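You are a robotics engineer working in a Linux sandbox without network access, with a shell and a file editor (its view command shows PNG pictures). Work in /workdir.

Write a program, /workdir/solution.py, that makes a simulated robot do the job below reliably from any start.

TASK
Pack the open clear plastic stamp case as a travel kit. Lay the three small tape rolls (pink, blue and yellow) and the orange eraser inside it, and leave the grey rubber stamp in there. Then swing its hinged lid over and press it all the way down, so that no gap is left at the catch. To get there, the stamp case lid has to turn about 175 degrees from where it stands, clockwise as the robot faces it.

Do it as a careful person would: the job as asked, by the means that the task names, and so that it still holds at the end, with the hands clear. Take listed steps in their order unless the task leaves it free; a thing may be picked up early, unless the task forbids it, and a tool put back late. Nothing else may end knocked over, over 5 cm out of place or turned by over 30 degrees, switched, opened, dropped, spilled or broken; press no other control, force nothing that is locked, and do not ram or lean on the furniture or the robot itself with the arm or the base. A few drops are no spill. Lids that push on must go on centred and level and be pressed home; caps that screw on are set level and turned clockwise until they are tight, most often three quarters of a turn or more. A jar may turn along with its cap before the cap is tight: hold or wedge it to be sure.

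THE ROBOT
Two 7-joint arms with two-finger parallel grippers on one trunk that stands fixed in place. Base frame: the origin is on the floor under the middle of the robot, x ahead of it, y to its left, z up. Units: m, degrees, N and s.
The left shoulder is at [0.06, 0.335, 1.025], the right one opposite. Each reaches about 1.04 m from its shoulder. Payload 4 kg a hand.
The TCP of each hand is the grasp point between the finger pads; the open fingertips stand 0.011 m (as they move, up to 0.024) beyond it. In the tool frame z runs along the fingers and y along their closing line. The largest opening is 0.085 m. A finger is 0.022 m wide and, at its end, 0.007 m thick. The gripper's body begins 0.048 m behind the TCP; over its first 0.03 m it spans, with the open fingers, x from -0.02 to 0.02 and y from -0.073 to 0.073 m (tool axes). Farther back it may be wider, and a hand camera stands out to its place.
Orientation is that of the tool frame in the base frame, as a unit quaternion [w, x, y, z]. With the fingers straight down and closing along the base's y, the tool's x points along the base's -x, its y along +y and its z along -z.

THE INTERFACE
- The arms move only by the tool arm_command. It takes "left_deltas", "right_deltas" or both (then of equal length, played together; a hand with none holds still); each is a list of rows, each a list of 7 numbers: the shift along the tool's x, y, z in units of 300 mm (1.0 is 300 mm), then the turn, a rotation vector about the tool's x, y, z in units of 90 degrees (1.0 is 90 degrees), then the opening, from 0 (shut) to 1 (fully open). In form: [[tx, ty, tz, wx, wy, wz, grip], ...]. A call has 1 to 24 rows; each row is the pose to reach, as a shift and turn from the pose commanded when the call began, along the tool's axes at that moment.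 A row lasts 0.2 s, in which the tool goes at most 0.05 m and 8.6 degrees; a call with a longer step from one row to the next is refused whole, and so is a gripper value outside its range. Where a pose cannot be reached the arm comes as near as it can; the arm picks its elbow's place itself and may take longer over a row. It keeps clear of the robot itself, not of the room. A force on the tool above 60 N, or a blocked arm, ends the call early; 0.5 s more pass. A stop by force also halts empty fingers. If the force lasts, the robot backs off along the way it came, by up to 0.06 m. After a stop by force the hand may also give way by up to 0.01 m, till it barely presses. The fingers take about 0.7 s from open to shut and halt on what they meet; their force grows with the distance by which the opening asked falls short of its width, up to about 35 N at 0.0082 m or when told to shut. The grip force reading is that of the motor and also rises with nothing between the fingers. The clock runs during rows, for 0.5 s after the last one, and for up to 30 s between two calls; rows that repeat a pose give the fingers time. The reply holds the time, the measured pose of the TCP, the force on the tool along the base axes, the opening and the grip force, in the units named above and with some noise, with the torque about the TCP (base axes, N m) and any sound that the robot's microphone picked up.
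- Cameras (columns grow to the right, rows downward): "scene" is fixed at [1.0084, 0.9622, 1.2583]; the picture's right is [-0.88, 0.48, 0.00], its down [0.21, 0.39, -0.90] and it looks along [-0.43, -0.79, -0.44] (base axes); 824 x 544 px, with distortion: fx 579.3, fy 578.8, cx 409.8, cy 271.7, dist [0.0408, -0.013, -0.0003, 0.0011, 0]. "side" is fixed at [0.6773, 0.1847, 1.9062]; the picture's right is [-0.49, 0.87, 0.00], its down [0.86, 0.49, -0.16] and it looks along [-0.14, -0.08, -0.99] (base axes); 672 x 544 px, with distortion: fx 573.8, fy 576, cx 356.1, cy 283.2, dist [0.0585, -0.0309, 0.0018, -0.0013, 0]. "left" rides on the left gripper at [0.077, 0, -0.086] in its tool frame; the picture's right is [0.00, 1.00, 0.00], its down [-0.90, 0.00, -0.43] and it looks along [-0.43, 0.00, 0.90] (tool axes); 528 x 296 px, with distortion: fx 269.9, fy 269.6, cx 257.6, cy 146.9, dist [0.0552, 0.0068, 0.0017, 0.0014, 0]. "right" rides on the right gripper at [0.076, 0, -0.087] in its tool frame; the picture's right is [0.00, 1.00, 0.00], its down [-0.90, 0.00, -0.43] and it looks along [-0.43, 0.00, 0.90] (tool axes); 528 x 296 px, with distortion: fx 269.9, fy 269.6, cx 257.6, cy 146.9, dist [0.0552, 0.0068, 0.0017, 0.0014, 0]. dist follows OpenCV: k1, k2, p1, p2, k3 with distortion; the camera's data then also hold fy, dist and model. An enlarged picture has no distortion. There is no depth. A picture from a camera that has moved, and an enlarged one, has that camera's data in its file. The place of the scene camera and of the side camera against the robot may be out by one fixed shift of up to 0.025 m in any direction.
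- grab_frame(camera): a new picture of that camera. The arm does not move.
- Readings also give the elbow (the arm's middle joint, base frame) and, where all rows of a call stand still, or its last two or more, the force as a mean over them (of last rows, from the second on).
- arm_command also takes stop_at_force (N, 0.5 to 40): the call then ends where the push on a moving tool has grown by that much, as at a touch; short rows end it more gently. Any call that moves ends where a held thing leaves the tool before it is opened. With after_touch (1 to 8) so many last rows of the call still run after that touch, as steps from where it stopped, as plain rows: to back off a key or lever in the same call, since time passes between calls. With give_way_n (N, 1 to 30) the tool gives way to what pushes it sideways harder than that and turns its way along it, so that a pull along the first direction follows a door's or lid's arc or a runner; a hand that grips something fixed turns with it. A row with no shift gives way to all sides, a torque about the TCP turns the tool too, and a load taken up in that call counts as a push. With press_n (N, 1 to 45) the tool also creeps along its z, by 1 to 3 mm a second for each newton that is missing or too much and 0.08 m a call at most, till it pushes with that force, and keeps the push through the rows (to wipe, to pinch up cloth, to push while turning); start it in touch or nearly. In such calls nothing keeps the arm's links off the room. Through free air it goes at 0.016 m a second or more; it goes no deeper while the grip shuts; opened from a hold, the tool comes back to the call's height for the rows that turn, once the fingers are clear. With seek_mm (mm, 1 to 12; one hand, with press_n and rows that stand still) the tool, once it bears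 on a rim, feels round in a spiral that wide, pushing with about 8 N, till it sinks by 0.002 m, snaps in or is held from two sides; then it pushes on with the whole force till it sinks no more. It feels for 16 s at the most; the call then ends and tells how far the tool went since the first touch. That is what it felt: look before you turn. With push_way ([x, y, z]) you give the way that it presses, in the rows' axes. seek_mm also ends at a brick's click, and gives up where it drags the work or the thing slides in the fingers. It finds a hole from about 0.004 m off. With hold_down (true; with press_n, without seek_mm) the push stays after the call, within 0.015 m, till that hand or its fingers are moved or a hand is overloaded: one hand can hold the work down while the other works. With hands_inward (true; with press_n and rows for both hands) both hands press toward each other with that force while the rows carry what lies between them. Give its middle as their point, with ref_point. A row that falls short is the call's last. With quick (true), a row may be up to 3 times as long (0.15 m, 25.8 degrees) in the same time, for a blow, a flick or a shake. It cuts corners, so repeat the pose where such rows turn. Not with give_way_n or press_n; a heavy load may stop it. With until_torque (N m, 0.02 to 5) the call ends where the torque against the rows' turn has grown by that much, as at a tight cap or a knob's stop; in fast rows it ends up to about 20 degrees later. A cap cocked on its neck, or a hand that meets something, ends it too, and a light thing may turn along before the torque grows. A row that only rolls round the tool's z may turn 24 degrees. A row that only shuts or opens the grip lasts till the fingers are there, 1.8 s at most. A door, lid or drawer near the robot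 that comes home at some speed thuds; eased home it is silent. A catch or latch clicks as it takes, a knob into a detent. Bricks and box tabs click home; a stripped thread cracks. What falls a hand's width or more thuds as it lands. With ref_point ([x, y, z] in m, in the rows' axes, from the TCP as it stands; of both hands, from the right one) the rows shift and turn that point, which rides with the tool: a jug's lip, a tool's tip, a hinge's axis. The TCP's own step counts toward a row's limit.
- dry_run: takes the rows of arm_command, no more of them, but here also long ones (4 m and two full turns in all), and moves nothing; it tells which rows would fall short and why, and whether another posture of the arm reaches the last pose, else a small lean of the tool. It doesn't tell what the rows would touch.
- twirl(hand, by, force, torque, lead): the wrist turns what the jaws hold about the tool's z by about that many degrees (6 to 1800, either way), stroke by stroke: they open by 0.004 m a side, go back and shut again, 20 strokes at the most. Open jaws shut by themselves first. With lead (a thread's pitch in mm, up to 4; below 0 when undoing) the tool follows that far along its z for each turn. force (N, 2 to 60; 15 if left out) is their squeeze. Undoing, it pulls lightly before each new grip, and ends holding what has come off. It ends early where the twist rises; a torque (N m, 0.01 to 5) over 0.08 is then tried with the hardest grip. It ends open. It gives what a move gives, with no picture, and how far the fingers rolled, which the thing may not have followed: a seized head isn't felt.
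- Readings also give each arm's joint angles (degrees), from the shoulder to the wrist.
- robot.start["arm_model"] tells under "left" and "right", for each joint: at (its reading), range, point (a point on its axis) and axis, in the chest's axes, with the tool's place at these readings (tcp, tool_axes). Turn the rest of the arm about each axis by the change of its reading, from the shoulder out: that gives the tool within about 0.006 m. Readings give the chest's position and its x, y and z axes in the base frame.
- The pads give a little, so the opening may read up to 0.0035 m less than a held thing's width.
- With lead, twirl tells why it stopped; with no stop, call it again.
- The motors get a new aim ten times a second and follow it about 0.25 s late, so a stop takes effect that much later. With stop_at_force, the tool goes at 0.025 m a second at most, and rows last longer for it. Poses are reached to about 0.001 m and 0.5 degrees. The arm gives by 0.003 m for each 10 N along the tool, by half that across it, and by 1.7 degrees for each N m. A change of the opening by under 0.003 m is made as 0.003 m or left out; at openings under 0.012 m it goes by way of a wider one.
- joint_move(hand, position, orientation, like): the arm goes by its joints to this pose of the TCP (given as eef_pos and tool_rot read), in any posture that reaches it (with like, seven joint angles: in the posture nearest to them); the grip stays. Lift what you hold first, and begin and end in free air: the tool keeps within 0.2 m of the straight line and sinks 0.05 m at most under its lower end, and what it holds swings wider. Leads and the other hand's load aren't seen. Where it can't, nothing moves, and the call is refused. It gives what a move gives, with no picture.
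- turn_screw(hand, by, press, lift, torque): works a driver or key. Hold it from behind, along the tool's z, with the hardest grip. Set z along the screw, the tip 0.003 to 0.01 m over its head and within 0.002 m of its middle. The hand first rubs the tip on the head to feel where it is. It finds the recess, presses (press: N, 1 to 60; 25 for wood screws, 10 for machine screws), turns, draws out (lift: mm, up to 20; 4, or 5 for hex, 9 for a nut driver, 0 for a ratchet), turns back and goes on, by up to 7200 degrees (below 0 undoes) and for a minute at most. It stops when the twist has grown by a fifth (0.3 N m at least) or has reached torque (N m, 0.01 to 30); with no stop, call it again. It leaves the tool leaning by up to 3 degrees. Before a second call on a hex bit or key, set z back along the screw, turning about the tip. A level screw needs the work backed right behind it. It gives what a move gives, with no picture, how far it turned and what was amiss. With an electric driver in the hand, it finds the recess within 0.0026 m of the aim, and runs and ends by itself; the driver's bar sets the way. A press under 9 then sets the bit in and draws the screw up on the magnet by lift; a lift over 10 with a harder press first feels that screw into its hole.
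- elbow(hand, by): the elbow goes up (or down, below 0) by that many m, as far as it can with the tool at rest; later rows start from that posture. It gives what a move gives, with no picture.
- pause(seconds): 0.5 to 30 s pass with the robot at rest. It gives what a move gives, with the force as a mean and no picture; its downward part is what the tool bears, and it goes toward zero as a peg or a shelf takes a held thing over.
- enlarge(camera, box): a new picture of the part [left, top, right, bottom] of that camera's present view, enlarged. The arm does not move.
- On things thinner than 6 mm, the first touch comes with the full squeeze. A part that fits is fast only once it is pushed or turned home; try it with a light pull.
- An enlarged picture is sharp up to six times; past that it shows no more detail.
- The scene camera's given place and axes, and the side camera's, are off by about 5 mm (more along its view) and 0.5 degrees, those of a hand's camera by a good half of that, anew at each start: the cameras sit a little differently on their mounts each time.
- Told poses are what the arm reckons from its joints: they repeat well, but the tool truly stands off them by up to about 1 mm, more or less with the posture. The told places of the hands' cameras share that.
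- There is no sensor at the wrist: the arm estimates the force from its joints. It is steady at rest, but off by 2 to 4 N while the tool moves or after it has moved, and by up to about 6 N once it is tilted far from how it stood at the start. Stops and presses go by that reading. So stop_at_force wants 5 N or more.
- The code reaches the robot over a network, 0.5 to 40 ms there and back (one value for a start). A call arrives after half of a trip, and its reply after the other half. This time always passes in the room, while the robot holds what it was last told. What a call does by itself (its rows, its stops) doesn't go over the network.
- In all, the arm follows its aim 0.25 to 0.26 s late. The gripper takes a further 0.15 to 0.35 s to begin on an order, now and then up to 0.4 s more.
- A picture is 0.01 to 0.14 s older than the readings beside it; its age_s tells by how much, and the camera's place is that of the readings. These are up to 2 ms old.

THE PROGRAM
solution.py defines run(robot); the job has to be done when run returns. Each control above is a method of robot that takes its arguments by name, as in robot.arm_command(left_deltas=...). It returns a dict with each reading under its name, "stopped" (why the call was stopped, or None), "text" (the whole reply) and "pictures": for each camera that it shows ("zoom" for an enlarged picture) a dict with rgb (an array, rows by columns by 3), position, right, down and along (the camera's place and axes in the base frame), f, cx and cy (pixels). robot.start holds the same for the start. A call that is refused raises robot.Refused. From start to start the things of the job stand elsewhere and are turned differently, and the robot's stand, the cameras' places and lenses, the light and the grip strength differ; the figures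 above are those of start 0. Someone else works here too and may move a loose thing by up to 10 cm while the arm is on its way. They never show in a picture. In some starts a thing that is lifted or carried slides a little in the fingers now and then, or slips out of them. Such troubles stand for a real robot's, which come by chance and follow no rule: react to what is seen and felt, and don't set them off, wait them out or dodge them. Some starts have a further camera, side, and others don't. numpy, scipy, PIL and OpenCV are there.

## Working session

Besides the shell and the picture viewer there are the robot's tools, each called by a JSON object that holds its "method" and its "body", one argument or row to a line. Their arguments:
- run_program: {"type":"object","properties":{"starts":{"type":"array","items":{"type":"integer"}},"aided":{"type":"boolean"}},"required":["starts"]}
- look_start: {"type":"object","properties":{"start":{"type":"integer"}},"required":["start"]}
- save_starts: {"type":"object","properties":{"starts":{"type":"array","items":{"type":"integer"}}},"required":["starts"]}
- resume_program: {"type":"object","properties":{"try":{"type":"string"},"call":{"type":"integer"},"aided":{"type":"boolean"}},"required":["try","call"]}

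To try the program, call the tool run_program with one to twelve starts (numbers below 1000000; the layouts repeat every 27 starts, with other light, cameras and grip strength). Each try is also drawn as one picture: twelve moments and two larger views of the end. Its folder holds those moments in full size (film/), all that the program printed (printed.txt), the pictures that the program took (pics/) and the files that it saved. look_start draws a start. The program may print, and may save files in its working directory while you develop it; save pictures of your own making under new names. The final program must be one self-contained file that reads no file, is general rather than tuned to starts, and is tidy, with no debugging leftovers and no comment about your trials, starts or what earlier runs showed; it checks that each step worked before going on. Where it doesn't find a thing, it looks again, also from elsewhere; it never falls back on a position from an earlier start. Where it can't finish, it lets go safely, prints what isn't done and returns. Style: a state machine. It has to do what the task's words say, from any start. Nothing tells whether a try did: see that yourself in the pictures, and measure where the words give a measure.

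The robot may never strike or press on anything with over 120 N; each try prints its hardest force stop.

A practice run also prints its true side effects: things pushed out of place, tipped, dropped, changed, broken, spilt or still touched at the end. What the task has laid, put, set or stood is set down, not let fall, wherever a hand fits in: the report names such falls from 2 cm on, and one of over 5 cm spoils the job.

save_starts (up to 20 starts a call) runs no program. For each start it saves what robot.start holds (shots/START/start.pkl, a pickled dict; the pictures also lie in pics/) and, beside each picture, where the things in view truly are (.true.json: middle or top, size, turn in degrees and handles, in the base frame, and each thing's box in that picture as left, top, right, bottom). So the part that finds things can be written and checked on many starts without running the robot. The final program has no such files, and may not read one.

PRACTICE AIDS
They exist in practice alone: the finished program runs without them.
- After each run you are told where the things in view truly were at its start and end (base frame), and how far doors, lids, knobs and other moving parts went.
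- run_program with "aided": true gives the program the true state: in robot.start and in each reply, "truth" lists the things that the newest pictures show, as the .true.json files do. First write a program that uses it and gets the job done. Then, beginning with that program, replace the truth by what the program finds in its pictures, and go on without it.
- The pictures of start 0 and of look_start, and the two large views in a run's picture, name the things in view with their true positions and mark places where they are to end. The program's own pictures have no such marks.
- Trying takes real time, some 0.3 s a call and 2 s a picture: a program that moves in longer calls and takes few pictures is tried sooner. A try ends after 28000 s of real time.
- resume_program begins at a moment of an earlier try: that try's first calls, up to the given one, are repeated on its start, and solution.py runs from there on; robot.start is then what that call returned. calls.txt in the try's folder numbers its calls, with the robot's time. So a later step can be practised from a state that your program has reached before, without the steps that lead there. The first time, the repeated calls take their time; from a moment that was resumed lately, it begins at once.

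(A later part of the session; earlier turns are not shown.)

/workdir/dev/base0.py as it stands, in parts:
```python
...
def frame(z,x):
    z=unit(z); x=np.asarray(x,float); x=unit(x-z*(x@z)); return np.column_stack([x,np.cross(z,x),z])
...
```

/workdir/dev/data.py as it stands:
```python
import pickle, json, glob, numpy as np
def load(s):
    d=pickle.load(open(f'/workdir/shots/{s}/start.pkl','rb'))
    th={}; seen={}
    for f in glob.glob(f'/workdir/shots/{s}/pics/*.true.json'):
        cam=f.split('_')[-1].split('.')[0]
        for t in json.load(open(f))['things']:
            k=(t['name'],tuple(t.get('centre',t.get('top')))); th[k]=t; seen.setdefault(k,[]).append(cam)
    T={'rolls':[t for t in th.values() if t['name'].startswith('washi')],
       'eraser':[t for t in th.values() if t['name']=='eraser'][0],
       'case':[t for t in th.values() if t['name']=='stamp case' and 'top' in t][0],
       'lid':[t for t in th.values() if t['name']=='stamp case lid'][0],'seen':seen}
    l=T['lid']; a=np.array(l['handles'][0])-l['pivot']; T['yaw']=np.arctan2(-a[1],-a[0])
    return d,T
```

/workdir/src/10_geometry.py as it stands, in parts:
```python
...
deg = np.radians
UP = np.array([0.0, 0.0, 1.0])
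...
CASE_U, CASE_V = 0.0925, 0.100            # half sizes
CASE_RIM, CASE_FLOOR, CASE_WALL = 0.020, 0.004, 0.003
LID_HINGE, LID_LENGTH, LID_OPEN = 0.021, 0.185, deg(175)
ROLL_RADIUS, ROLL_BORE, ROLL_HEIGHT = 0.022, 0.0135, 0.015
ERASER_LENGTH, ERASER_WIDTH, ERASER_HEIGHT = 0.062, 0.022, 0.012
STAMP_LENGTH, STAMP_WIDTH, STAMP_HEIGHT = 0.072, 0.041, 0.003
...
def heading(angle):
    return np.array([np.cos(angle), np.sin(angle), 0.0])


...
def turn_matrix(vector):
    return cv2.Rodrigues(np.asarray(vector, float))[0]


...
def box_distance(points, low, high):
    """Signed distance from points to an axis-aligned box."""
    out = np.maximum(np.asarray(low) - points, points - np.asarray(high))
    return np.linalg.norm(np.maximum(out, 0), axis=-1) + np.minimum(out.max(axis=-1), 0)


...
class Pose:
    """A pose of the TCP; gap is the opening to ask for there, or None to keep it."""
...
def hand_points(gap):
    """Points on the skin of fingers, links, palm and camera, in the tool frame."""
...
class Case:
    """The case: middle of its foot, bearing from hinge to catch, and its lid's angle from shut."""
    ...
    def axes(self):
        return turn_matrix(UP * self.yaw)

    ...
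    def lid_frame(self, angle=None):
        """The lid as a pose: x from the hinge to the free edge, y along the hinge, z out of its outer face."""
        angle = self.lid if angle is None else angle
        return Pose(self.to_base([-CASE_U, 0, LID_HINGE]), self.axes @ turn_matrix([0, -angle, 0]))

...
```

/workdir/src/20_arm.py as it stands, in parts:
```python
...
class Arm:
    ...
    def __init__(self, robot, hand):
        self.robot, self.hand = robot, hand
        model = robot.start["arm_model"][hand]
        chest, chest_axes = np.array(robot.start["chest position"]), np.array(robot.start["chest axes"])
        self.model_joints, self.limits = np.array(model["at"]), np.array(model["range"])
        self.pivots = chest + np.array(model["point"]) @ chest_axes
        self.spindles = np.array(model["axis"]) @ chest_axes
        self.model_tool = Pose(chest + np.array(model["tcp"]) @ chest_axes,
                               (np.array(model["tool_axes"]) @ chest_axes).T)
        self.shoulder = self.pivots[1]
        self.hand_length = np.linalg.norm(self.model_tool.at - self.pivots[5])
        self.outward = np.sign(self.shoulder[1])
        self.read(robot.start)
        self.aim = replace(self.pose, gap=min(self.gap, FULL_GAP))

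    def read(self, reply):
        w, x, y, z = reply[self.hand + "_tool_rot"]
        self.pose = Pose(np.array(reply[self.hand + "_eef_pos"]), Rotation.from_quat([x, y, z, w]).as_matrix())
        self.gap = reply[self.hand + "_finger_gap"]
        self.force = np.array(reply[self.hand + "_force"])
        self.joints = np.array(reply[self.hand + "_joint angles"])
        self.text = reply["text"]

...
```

View /workdir/pics/a.png

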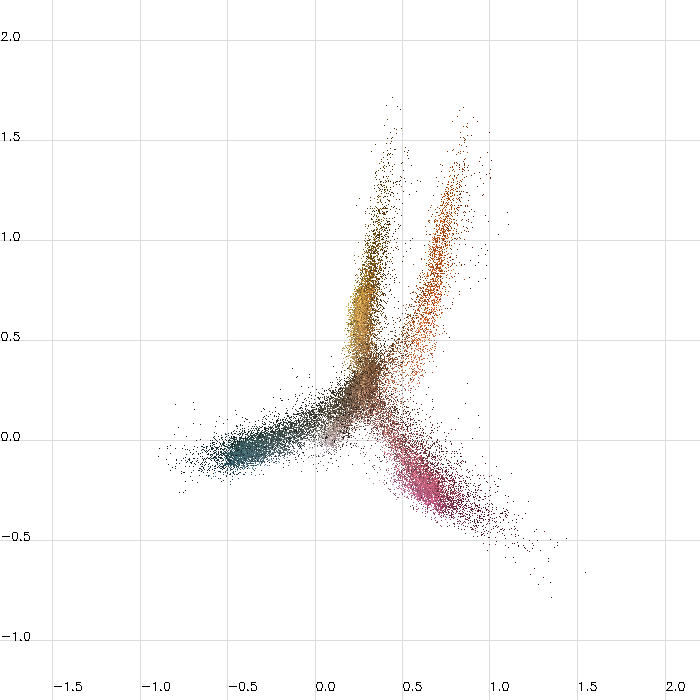

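View /workdir/pics/b.png

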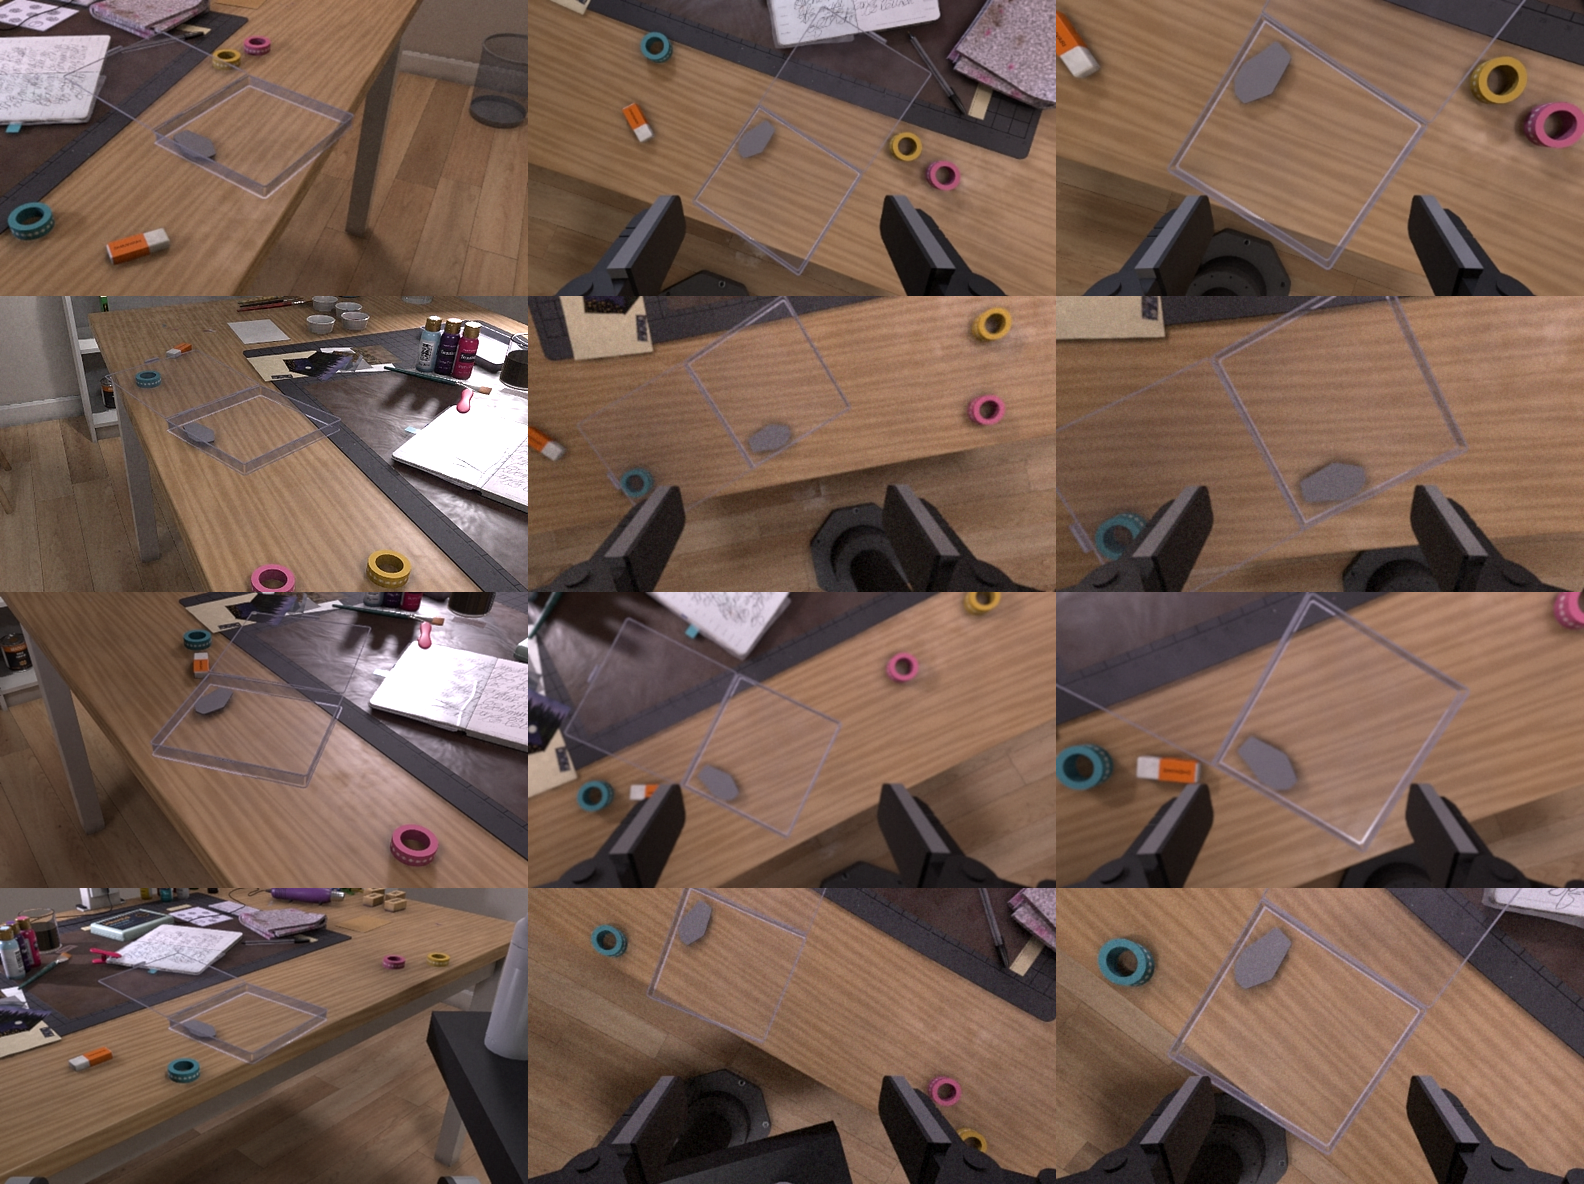

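```bash
cd /workdir; cat >> src/10_geometry.py <<'E'


@dataclass
class Thing:
    """A roll, the eraser or the stamp: middle of its foot, bearing of its long side, and how well it was seen."""
    name: str
    at: np.ndarray
    yaw: float = 0.0
    match: float = 0.0
    seen_height: float = 0.0              # height of its foot as its size in the picture suggests

    @property
    def round(self):
        return self.name.endswith("roll")

    @property
    def size(self):
        if self.round:
            return np.array([2 * ROLL_RADIUS, 2 * ROLL_RADIUS, ROLL_HEIGHT])
        if self.name == "eraser":
            return np.array([ERASER_LENGTH, ERASER_WIDTH, ERASER_HEIGHT])
        return np.array([STAMP_LENGTH, STAMP_WIDTH, STAMP_HEIGHT])

    def to_base(self, points):
        return self.at + np.asarray(points) @ turn_matrix(UP * self.yaw).T

    def skin(self):
        """Points round its lower and upper edge."""
        length, width, height = self.size
        if self.round:
            rim = [ROLL_RADIUS * heading(a)[:2] for a in np.arange(0, 2 * np.pi, np.pi / 12)]
        else:
            rim = list(product(np.linspace(-length / 2, length / 2, 7), (-width / 2, 0, width / 2)))
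        return self.to_base([(x, y, z) for x, y in rim for z in (0, height)])

    def distance(self, points):
        own = (points - self.at) @ turn_matrix(UP * self.yaw)
        length, width, height = self.size
        if self.round:
            own = np.stack([np.linalg.norm(own[..., :2], axis=-1), own[..., 2]], -1)
            return box_distance(own, [-1, -1], [ROLL_RADIUS, height])
        return box_distance(own, [-length / 2, -width / 2, -1], [length / 2, width / 2, height])
E
cat > src/30_vision.py <<'E'


# ---------------------------------------------------------------- pictures

class View:
    """One picture with its camera model. Colours are logarithms, so that light and colour cast drop out."""

    def __init__(self, picture, hands=()):
        self.origin = np.array(picture["position"], float)
        self.axes = np.array([picture[name] for name in ("right", "down", "along")], float)
        self.focal = np.array([picture["f"], picture.get("fy", picture["f"])], float)
        self.centre = np.array([picture["cx"], picture["cy"]], float)
        self.lens = np.array(picture.get("dist", np.zeros(5)), float)
        self.log = np.log(cv2.GaussianBlur(np.asarray(picture["rgb"], np.float32), (0, 0), 0.7) + 4)
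        self.size = np.array(self.log.shape[1::-1])
        self.free = np.ones(self.log.shape[:2], np.float32)
        for pose, gap in hands:
            self.hide_hand(pose, gap)
        red, green, blue = np.moveaxis(self.log, -1, 0)
        tints = np.stack([red - green, green - blue, green])
        warm = (np.abs(tints[0] - 0.33) < 0.22) & (np.abs(tints[1] - 0.42) < 0.28) & (self.free > 0)
        wood = np.median(tints[:, warm], axis=1) if warm.mean() > 0.03 else np.array([0.33, 0.38, np.median(green)])
        self.redder, self.yellower, self.lighter = tints - wood[:, None, None].astype(np.float32)
        self.haze = blue - 0.6 * red      # the plastic's edges are bluer than wood and lighter than dark things
        self.blurred = {}

    def hide_hand(self, pose, gap):
        points = hand_points(gap)
        fingers = points[:, 2] > -0.08
        for part in (fingers & (points[:, 1] > 0), fingers & (points[:, 1] < 0), points[:, 2] < -0.045):
            corners = pose.to_base(points[part & (points[:, 0] < 0.05)])
            depth = (corners - self.origin) @ self.axes[2]
            pixels = self.project(corners[depth > 0.03])
            if len(pixels) > 2:
                hull = cv2.convexHull(np.clip(pixels, -3000, 3000).astype(np.int32))
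                cv2.fillConvexPoly(self.free, hull, 0)
                cv2.polylines(self.free, [hull], True, 0, 9)

    def project(self, points):
        own = (points - self.origin) @ self.axes.T
        flat = own[..., :2] / np.maximum(own[..., 2:], 1e-3)
        x, y = np.clip(flat[..., 0], -1.5, 1.5), np.clip(flat[..., 1], -1.5, 1.5)
        k1, k2, p1, p2, k3 = self.lens
        r2 = x * x + y * y
        radial = r2 * (k1 + r2 * (k2 + r2 * k3))
        bend = np.stack([x * radial + 2 * p1 * x * y + p2 * (r2 + 2 * x * x),
                         y * radial + p1 * (r2 + 2 * y * y) + 2 * p2 * x * y], -1)
        return (flat + bend) * self.focal + self.centre

    def onto_level(self, pixel, height):
        """Where the ray through a pixel meets that height, or None."""
        matrix = np.array([[self.focal[0], 0, self.centre[0]], [0, self.focal[1], self.centre[1]], [0, 0, 1]])
        ray = np.append(cv2.undistortPoints(np.array([[pixel]], float), matrix, self.lens)[0, 0], 1) @ self.axes
        return self.origin + ray * (height - self.origin[2]) / ray[2] if ray[2] < -0.05 else None

    @staticmethod
    def sample(image, pixels, outside=0.0):
        return ndimage.map_coordinates(image, [pixels[..., 1], pixels[..., 0]], order=1, cval=outside)

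    def shows(self, points):
        return self.sample(self.free, self.project(points)) > 0.99

    def hazy(self, blur):
        if blur not in self.blurred:
            self.blurred[blur] = cv2.GaussianBlur(self.haze, (0, 0), blur)
        return self.blurred[blur]

    def colour(self, name):
        """How far each pixel stands out from the desk's wood toward that thing's colour."""
        red, yellow = self.redder, self.yellower
        bounds = {"pink roll": (0.7 * red - 0.42 * yellow, -yellow, 1.5 * red + 0.1),
                  "blue roll": (0.6 * yellow - red, -red),
                  "yellow roll": (yellow - 1.7 * red, yellow),
                  "eraser": (1.3 * red - 0.25 * yellow, yellow + 0.3)}[name]
        strength = np.minimum.reduce([*bounds, self.lighter + 1.5])
        return cv2.GaussianBlur(strength, (0, 0), 0.8) * self.free


# ---------------------------------------------------------------- finding rolls and eraser

SLEEVE = (-0.029, 0.012)                  # the orange sleeve along the eraser, whose white end lies toward +x


def coloured_part(thing):
    if thing.round:
        return thing.skin()
    return thing.to_base(list(product(SLEEVE, (-ERASER_WIDTH / 2, ERASER_WIDTH / 2), (0, ERASER_HEIGHT))))


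def centroid(outline):
    moments = cv2.moments(outline)
    return np.array([moments["m10"], moments["m01"]]) / max(moments["m00"], 1e-6)


def lay_over(view, thing, outline):
    """Shift the thing on its level till its coloured part lies over the outline, and rate the overlap."""
    level = thing.at[2] + thing.size[2] / 2
    goal = view.onto_level(centroid(outline), level)
    for _ in range(3):
        own = cv2.convexHull(view.project(coloured_part(thing)).astype(np.float32))
        thing = replace(thing, at=thing.at + goal - view.onto_level(centroid(own), level))
    area, own_area = cv2.contourArea(outline), cv2.contourArea(own)
    scale = np.sqrt(area / own_area)
    stretch = np.clip(scale, 0.93, 1.1)
    own = (centroid(outline) + (own - centroid(own)) * stretch).astype(np.float32)
    shared = cv2.intersectConvexConvex(own, outline)[0]
    return replace(thing, match=shared / (area + own_area * stretch ** 2 - shared),
                   seen_height=thing.at[2] + (view.origin[2] - level) * (1 - 1 / scale))


def match_blob(view, name, outline, height, colour):
    """The roll or eraser that explains a blob best."""
    thing = Thing(name, view.onto_level(centroid(outline), height))
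    if thing.round:
        thing = lay_over(view, thing, outline)
        top = [0.5 * (ROLL_RADIUS + ROLL_BORE) * heading(a) + UP * ROLL_HEIGHT for a in np.arange(0, 6.2, 0.3)]
        filled = view.sample(colour, view.project(thing.to_base(top))).mean()
        return replace(thing, match=thing.match * min(1.0, filled + 0.15))
    for turns in (np.arange(0, 180, 15), np.arange(-10, 11, 2)):
        thing = max((lay_over(view, replace(thing, yaw=thing.yaw + deg(turn)), outline) for turn in turns),
                    key=lambda guess: guess.match)
    ends = [thing, lay_over(view, replace(thing, yaw=thing.yaw + np.pi), outline)]
    tip = [(x, y, ERASER_HEIGHT) for x in (SLEEVE[1] + 0.006, SLEEVE[1] + 0.012) for y in (-0.004, 0.004)]
    white = [view.sample(view.lighter - view.yellower, view.project(end.to_base(tip))).mean() for end in ends]
    thing = ends[int(np.argmax(white))]
    return replace(thing, match=thing.match * np.interp(max(white), [0.05, 0.3], [0.6, 1.0]))


def find_thing(view, name, height, near=None, within=1.3):
    """All places in the view where that thing may stand on this height, the likeliest first."""
    near = np.zeros(3) if near is None else near
    strength, found = view.colour(name), []
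    for level in (0.11, 0.18, 0.28, 0.42):
        colour = cv2.morphologyEx((strength > level).astype(np.uint8), cv2.MORPH_OPEN, np.ones((2, 2)))
        colour = np.where(cv2.dilate(colour, np.ones((3, 3))) & (strength > level), 1, 0).astype(np.uint8)
        for contour in cv2.findContours(colour, cv2.RETR_EXTERNAL, cv2.CHAIN_APPROX_SIMPLE)[0]:
            if len(contour) < 4 or cv2.contourArea(contour) < 12:
                continue
            corners = contour + np.array([[-0.35, -0.35], [0.35, -0.35], [0.35, 0.35], [-0.35, 0.35]])
            outline = cv2.convexHull(corners.reshape(-1, 2).astype(np.float32))
            place = view.onto_level(centroid(outline), height)
            if place is None or np.linalg.norm((place - near)[:2]) > within:
                continue
            sight = place - view.origin
            width = np.sqrt(cv2.contourArea(outline)) * (sight @ view.axes[2]) / view.focal[0]
            if 0.016 < width < 0.06 and sight[2] < -0.15 * np.linalg.norm(sight):
                found.append(match_blob(view, name, outline, height, colour.astype(np.float32)))
    distinct = []
    for thing in sorted(found, key=lambda guess: -guess.match):
        if all(np.linalg.norm(thing.at - other.at) > 0.03 for other in distinct):
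            distinct.append(thing)
    return distinct


# ---------------------------------------------------------------- finding the case

def edge_sections(ends, across, up, count):
    """Cross-sections (four corners each) along a straight bar, and the bar's direction at each."""
    start, end = np.array(ends, float)
    middles = start + np.linspace(0.06, 0.94, count)[:, None] * (end - start)
    corners = np.array([a * np.array(across) + b * np.array(up) for a in (-1, 1) for b in (-1, 1)])
    return middles[:, None] + corners, np.tile((end - start) / np.linalg.norm(end - start), (count, 1))


def bars(*edges):
    return [np.concatenate(part) for part in zip(*(edge_sections(*edge, 24) for edge in edges))]


_U, _V, _Z, _T = CASE_U - CASE_WALL / 2, CASE_V - CASE_WALL / 2, CASE_RIM / 2, CASE_WALL / 2
WALL_BARS = bars(*[(((s * _U, -_V, _Z), (s * _U, _V, _Z)), (_T, 0, 0), (0, 0, _Z)) for s in (-1, 1)],
                 *[(((-_U, s * _V, _Z), (_U, s * _V, _Z)), (0, _T, 0), (0, 0, _Z)) for s in (-1, 1)])
LID_BARS = bars(*[(((0.02, s * 0.099, 0), (LID_LENGTH, s * 0.099, 0)), (0, 0.001, 0), (0, 0, 0.001)) for s in (-1, 1)],
                (((LID_LENGTH - 0.001, -_V, 0), (LID_LENGTH - 0.001, _V, 0)), (0.001, 0, 0), (0, 0, 0.001)))


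def bar_response(view, frame, model, blur):
    """For each cross-section: how much it stands out on both of its sides (-1 to 1), and whether it is in view."""
    corners, directions = frame.to_base(model[0]), model[1] @ frame.axes.T
    pixels = view.project(corners)
    along = view.project(corners[:, 0] + 0.002 * directions) - pixels[:, 0]
    normal = along[:, ::-1] * [1, -1] / (np.linalg.norm(along, axis=1, keepdims=True) + 1e-9)
    middle = pixels.mean(axis=1)
    half = np.abs(np.einsum("ncd,nd->nc", pixels - middle[:, None], normal)).max(axis=1)
    reach = 0.8 + 1.2 * blur
    inside, outside = np.maximum(half - reach, 0), np.maximum(half, 0.6 * reach) + reach
    probes = middle[:, None] + np.stack([-outside, -inside, inside, outside], 1)[..., None] * normal[:, None]
    haze = view.sample(view.hazy(blur), probes)
    seen = view.sample(view.free, probes).min(axis=1) > 0.99
    steps = np.tanh((haze[:, 1:3] - haze[:, [0, 3]]) * (5 + 3 * blur))
    return seen * (0.5 * steps.mean(axis=1) + 0.5 * steps.min(axis=1)), seen


def wall_response(view, case, blur=0.7):
    return bar_response(view, Pose(case.at, case.axes), WALL_BARS, blur)


def mean_response(responses, least):
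    return sum(response.sum() for response, _ in responses) / max(sum(seen.sum() for _, seen in responses), least)


def wall_score(views, case, blur=0.7):
    return mean_response([wall_response(view, case, blur) for view in views], 60)


def lid_score(views, case):
    """How well the edges of the open lid show; a case that sits a little askew tips them up or down."""
    return max(mean_response([bar_response(view, case.lid_frame(LID_OPEN + deg(tip)), LID_BARS, 0.7)
                              for view in views], 30) for tip in (-1.5, 0, 1.5))


def refine_case(views, case, blurs=(3.0, 1.5, 0.7), free_height=False):
    """Shift and turn the case till its walls lie on those in the views."""
    for blur in blurs:
        def moved(change):
            return replace(case, at=case.at + [change[0], change[1], change[3] if free_height else 0],
                           yaw=case.yaw + change[2] / 0.1)
        seen = sum(wall_response(view, case, blur)[1].sum() for view in views) + 1

        def misfit(change):
            return -sum(wall_response(view, moved(change), blur)[0].sum() for view in views) / seen
        count = 4 if free_height else 3
        simplex = np.vstack([np.zeros(count), np.diag([1, 1, 1, 3][:count]) * 0.0015 * blur])
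        case = moved(optimize.minimize(misfit, simplex[0], method="Nelder-Mead", options=dict(
            initial_simplex=simplex, xatol=2e-4 * blur, fatol=1e-3, maxfev=200)).x)
    return case


def tray_peaks(view, height, around, span):
    """Places and turns at which a top-down map of the view holds a frame of the tray's size."""
    cell = 0.004
    steps = np.arange(-span, span, cell)
    grid = np.stack(np.broadcast_arrays(around[0] + steps, around[1] + steps[:, None], height + CASE_RIM / 2), -1)
    pixels = view.project(grid)
    haze = view.sample(view.hazy(1.0), pixels, float(np.median(view.haze)))
    ridges = np.clip(cv2.morphologyEx(haze, cv2.MORPH_TOPHAT, np.ones((9, 9))), 0, 0.2)
    seen = view.sample(view.free, pixels) > 0.99
    ridges = np.where(seen, ridges, np.median(ridges[seen]) if seen.any() else 0).astype(np.float32)
    offsets = np.arange(-42, 43) * cell
    patch = np.stack(np.broadcast_arrays(offsets, offsets[:, None]), -1)
    yaws, scores = deg(np.arange(0, 180, 4)), []
    for yaw in yaws:
        off_wall = box_distance(patch @ turn_matrix(UP * yaw)[:2, :2], [-_U, -_V], [_U, _V])
        narrow, wide = (np.exp(-0.5 * (off_wall / width) ** 2) for width in (0.005, 0.016))
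        scores.append(cv2.filter2D(ridges, -1, (narrow / narrow.sum() - wide / wide.sum()).astype(np.float32)))
    scores = np.array(scores)
    best = scores.max(axis=0)
    rows, columns = np.nonzero(best == ndimage.maximum_filter(best, 9))
    order = np.argsort(-best[rows, columns])[:4]
    return [Case(grid[r, c] - UP * CASE_RIM / 2, yaws[scores[:, r, c].argmax()])
            for r, c in zip(rows[order], columns[order])]


def find_tray(view, height, around, span, free_height=False):
    """The best fitting tray in the view; which of its ends has the hinge is left open."""
    guesses = [refine_case([view], replace(peak, yaw=peak.yaw + turn), (3.0, 1.5), free_height)
               for peak in tray_peaks(view, height, around, span) for turn in (0, np.pi / 2)]
    guesses = sorted(guesses, key=lambda case: -wall_score([view], case, 1.5))[:3]
    guesses = [refine_case([view], case, (0.7,), free_height) for case in guesses]
    return max(guesses, key=lambda case: wall_score([view], case))
E
cat > dev/lib.py <<'E'
import sys,time,glob,os,pickle; sys.path.insert(0,'/workdir/dev')
from data import *
exec(''.join(open(f).read() for f in sorted(glob.glob('/workdir/src/*.py'))))
def startview(d,cam):
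    hands=[(Pose(np.array(d[h+'_eef_pos']),Rotation.from_quat(np.roll(d[h+'_tool_rot'],-1)).as_matrix()),0.085) for h in('left','right')]
    return View(d['pictures'][cam],hands)
def recview(v): return View(v['pic'],[(Pose(a,R),min(g,0.085)) for a,R,g in v['poses']])
NAMES=['pink roll','blue roll','yellow roll','eraser']
E
cat > dev/t_items.py <<'E'
exec(open('/workdir/dev/lib.py').read())
for s in map(int,sys.argv[1:]):
    d,T=load(s); o=f'{s}:'
    for cam in('scene','side'):
        v=startview(d,cam); o+=' |'
        for n in NAMES:
            f=find_thing(v,n,0.76); tr=[t['centre'][:2] for t in (T['rolls'] if n!='eraser' else [T['eraser']])]
            if not f: o+=' ---------------'; continue
            e=min(np.linalg.norm(f[0].at[:2]-t) for t in tr)
            o+=f' {f[0].match:.2f}/{f[1].match if len(f)>1 else 0:.2f} {e*1000:3.0f}{"!" if e>0.09 else " "}'
    print(o)
E
time python3 dev/t_items.py $(seq 0 39)
```

```text
0: | 0.96/0.67   7  0.97/0.25  13  0.95/0.22   7  0.79/0.52  15  | 0.97/0.05  10  0.98/0.04  16  0.97/0.00  12  0.74/0.24  16 
1: | 0.97/0.22  48  0.97/0.08  36  0.95/0.00  54  0.91/0.44  37  | 0.97/0.68  17  0.95/0.04  19  0.97/0.00  17  0.83/0.21  17 
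2: | 0.94/0.56  30  0.98/0.05  21  0.95/0.00  27  0.85/0.29  23  | 0.97/0.43  20  0.96/0.08  16  0.97/0.00  19  0.80/0.42  16 
3: | 0.98/0.39  14  0.96/0.07  20  0.98/0.00  13  0.82/0.36  16  | 0.97/0.40   6  0.98/0.46   8  0.96/0.03   5  0.84/0.43   8 
4: | 0.95/0.43  35  0.98/0.08  25  0.96/0.00  32  0.90/0.45  26  | 0.98/0.52  17  0.98/0.47  13  0.97/0.00  17  0.74/0.24  13 
5: | 0.97/0.25   5  0.96/0.00  30  0.97/0.00   5  0.53/0.51 631! | 0.96/0.62  15  0.98/0.00  14  0.96/0.00  14  0.79/0.00  11 
6: | 0.96/0.34  34  0.97/0.09  21  0.38/0.00  24  0.79/0.49  24  | 0.97/0.61  15  0.94/0.04  13  0.96/0.00  14  0.74/0.19  11 
7: | 0.98/0.42  21  0.97/0.00  44  0.98/0.00  26  0.78/0.48  41  | 0.97/0.60  19  0.95/0.08  22  0.96/0.00  18  0.79/0.38  21 
8: | 0.98/0.44   8  0.96/0.54  13  0.98/0.11  10  0.89/0.36  14  | 0.98/0.16  19  0.97/0.07  19  0.97/0.00  20  0.83/0.33  16 
9: | 0.96/0.32  12  0.96/0.15   8  0.95/0.11   9  0.48/0.45  35  | 0.98/0.38  16  0.98/0.07  15  0.97/0.00  16  0.76/0.23  13 
10: | 0.98/0.66   9  0.96/0.36  15  0.98/0.19   8  0.48/0.42   7  | 0.98/0.06  19  0.98/0.04  19  0.97/0.00  19  0.77/0.00  18 
11: | 0.97/0.67   8  0.98/0.17   7  0.96/0.00   9  0.89/0.36   6  | 0.95/0.69   9  0.97/0.05  11  0.96/0.00   9  0.75/0.35   8 
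12: | 0.95/0.40  43  0.98/0.09  12  0.95/0.08  43  0.82/0.53  19  | 0.97/0.66  21  0.98/0.48  12  0.95/0.00  20  0.78/0.36  16 
13: | 0.95/0.68  31  0.98/0.25  12  0.96/0.55  38  0.85/0.50  22  | 0.97/0.77  22  0.97/0.15  26  0.97/0.00  22  0.81/0.38  24 
14: | 0.96/0.67  26  0.98/0.14  18  0.96/0.08  32  0.77/0.37  25  | 0.97/0.38  15  0.97/0.14  14  0.96/0.00  16  0.82/0.47  16 
15: | 0.97/0.65   6  0.98/0.00  15  0.97/0.00   6  0.79/0.52  10  | 0.96/0.59  20  0.97/0.09  27  0.97/0.00  21  0.72/0.35  22 
16: | 0.96/0.31  13  0.98/0.08  12  0.96/0.00  13  0.75/0.48   9  | 0.98/0.04  10  0.98/0.00  13  0.96/0.00  10  0.83/0.00  15 
17: | 0.97/0.22  25  0.97/0.00  38  0.96/0.00  27  0.87/0.46  31  | 0.95/0.55  16  0.98/0.26  17  0.95/0.03  16  0.83/0.40  17 
18: | 0.95/0.61  34  0.98/0.09  23  0.96/0.00  30  0.74/0.42  22  | 0.97/0.17  12  0.97/0.00  14  0.97/0.00  11  0.80/0.00  11 
19: | 0.96/0.67  20  0.98/0.53  16  0.97/0.12  21  0.93/0.00  18  | 0.98/0.46  22  0.96/0.27  22  0.97/0.00  22  0.73/0.38  22 
20: | 0.98/0.62  17  0.96/0.17  27  0.97/0.23  17  0.87/0.59  25  | 0.97/0.65  23  0.97/0.30  24  0.96/0.00  20  0.72/0.53  23 
21: | 0.97/0.28  22  0.97/0.18  28  0.98/0.52  20  0.74/0.50  27  | 0.97/0.28  16  0.98/0.00  11  0.97/0.00  16  0.79/0.40  11 
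22: | 0.94/0.61  37  0.98/0.17  36  0.95/0.00  95! 0.80/0.00  36  | 0.98/0.48  11  0.97/0.16  12  0.98/0.00  11  0.71/0.31  15 
23: | 0.98/0.44  24  0.97/0.09  23  0.96/0.29  24  0.51/0.51 1194! | 0.97/0.61  19  0.96/0.04  20  0.98/0.00  19  0.77/0.61  23 
24: | 0.95/0.16   8  0.97/0.00  19  0.97/0.11   4  0.92/0.55  14  | 0.98/0.26  17  0.97/0.07  14  0.97/0.00  18  0.75/0.27  14 
25: | 0.96/0.64  17  0.96/0.24   6  0.95/0.40  19  0.69/0.35   5  | 0.98/0.00  12  0.96/0.00  15  0.98/0.00  12  0.81/0.00  20 
26: | 0.97/0.32  20  0.97/0.05  16  0.96/0.00  21  0.87/0.38  19  | 0.98/0.44  18  0.98/0.27  24  0.98/0.00  16  0.72/0.43  22 
27: | 0.96/0.65  10  0.96/0.24  11  0.97/0.21  10  0.80/0.49   9  | 0.98/0.17  16  0.97/0.04  23  0.96/0.00  17  0.74/0.51  24 
28: | 0.97/0.67  40  0.93/0.16  85  0.98/0.00  29  0.48/0.00  98! | 0.96/0.39  25  0.96/0.08  26  0.97/0.00  26  0.79/0.46  27 
29: | 0.95/0.65  20  0.98/0.19  10  0.96/0.11  17  0.87/0.00   7  | 0.98/0.16  10  0.97/0.08   7  0.97/0.00   9  0.86/0.53   7 
30: | 0.97/0.00  22  0.97/0.05  25  0.97/0.00  21  0.79/0.48  28  | 0.97/0.51  10  0.98/0.45  14  0.97/0.00  10  0.77/0.52  14 
31: | 0.96/0.57  35  0.97/0.14  25  0.96/0.00  36  0.85/0.44  24  | 0.98/0.07  11  0.96/0.10  10  0.97/0.00  11  0.72/0.18   7 
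32: | 0.97/0.26  13  0.97/0.00  13  0.96/0.00  14  0.77/0.42   9  | 0.96/0.12  14  0.98/0.00  14  0.97/0.00  13  0.81/0.35  15 
33: | 0.98/0.47  10  0.96/0.33  15  0.98/0.13  10  0.79/0.41  19  | 0.97/0.46  16  0.95/0.07  11  0.98/0.00  15  0.85/0.41   9 
34: | 0.98/0.09  19  0.97/0.00  24  0.97/0.00  26  0.78/0.44  26  | 0.97/0.64  17  0.96/0.10   9  0.97/0.00  15  0.84/0.30  10 
35: | 0.96/0.57  43  0.97/0.16  27  0.95/0.42  50  0.85/0.49  21  | 0.97/0.41  12  0.98/0.05  11  0.97/0.00  12  0.85/0.48  15 
36: | 0.97/0.77  11  0.96/0.00  22  0.97/0.00   7  0.50/0.43  51  | 0.95/0.74  12  0.96/0.11  11  0.97/0.05  13  0.74/0.42   8 
37: | 0.97/0.11  23  0.98/0.00  20  0.97/0.00  24  0.77/0.48  20  | 0.98/0.07   8  0.98/0.00  15  0.97/0.00   7  0.80/0.00  11 
38: | 0.95/0.57  15  0.98/0.19   9  0.94/0.49  13  0.84/0.48  11  | 0.97/0.53  20  0.97/0.04  20  0.96/0.00  19  0.78/0.37  24 
39: | 0.95/0.66  23  0.96/0.21   6  0.95/0.20  23  0.82/0.00   9  | 0.96/0.51  16  0.96/0.10  21  0.97/0.00  16  0.73/0.38  21 
real	0m7.988s
user	0m7.952s
sys	0m0.325s
```

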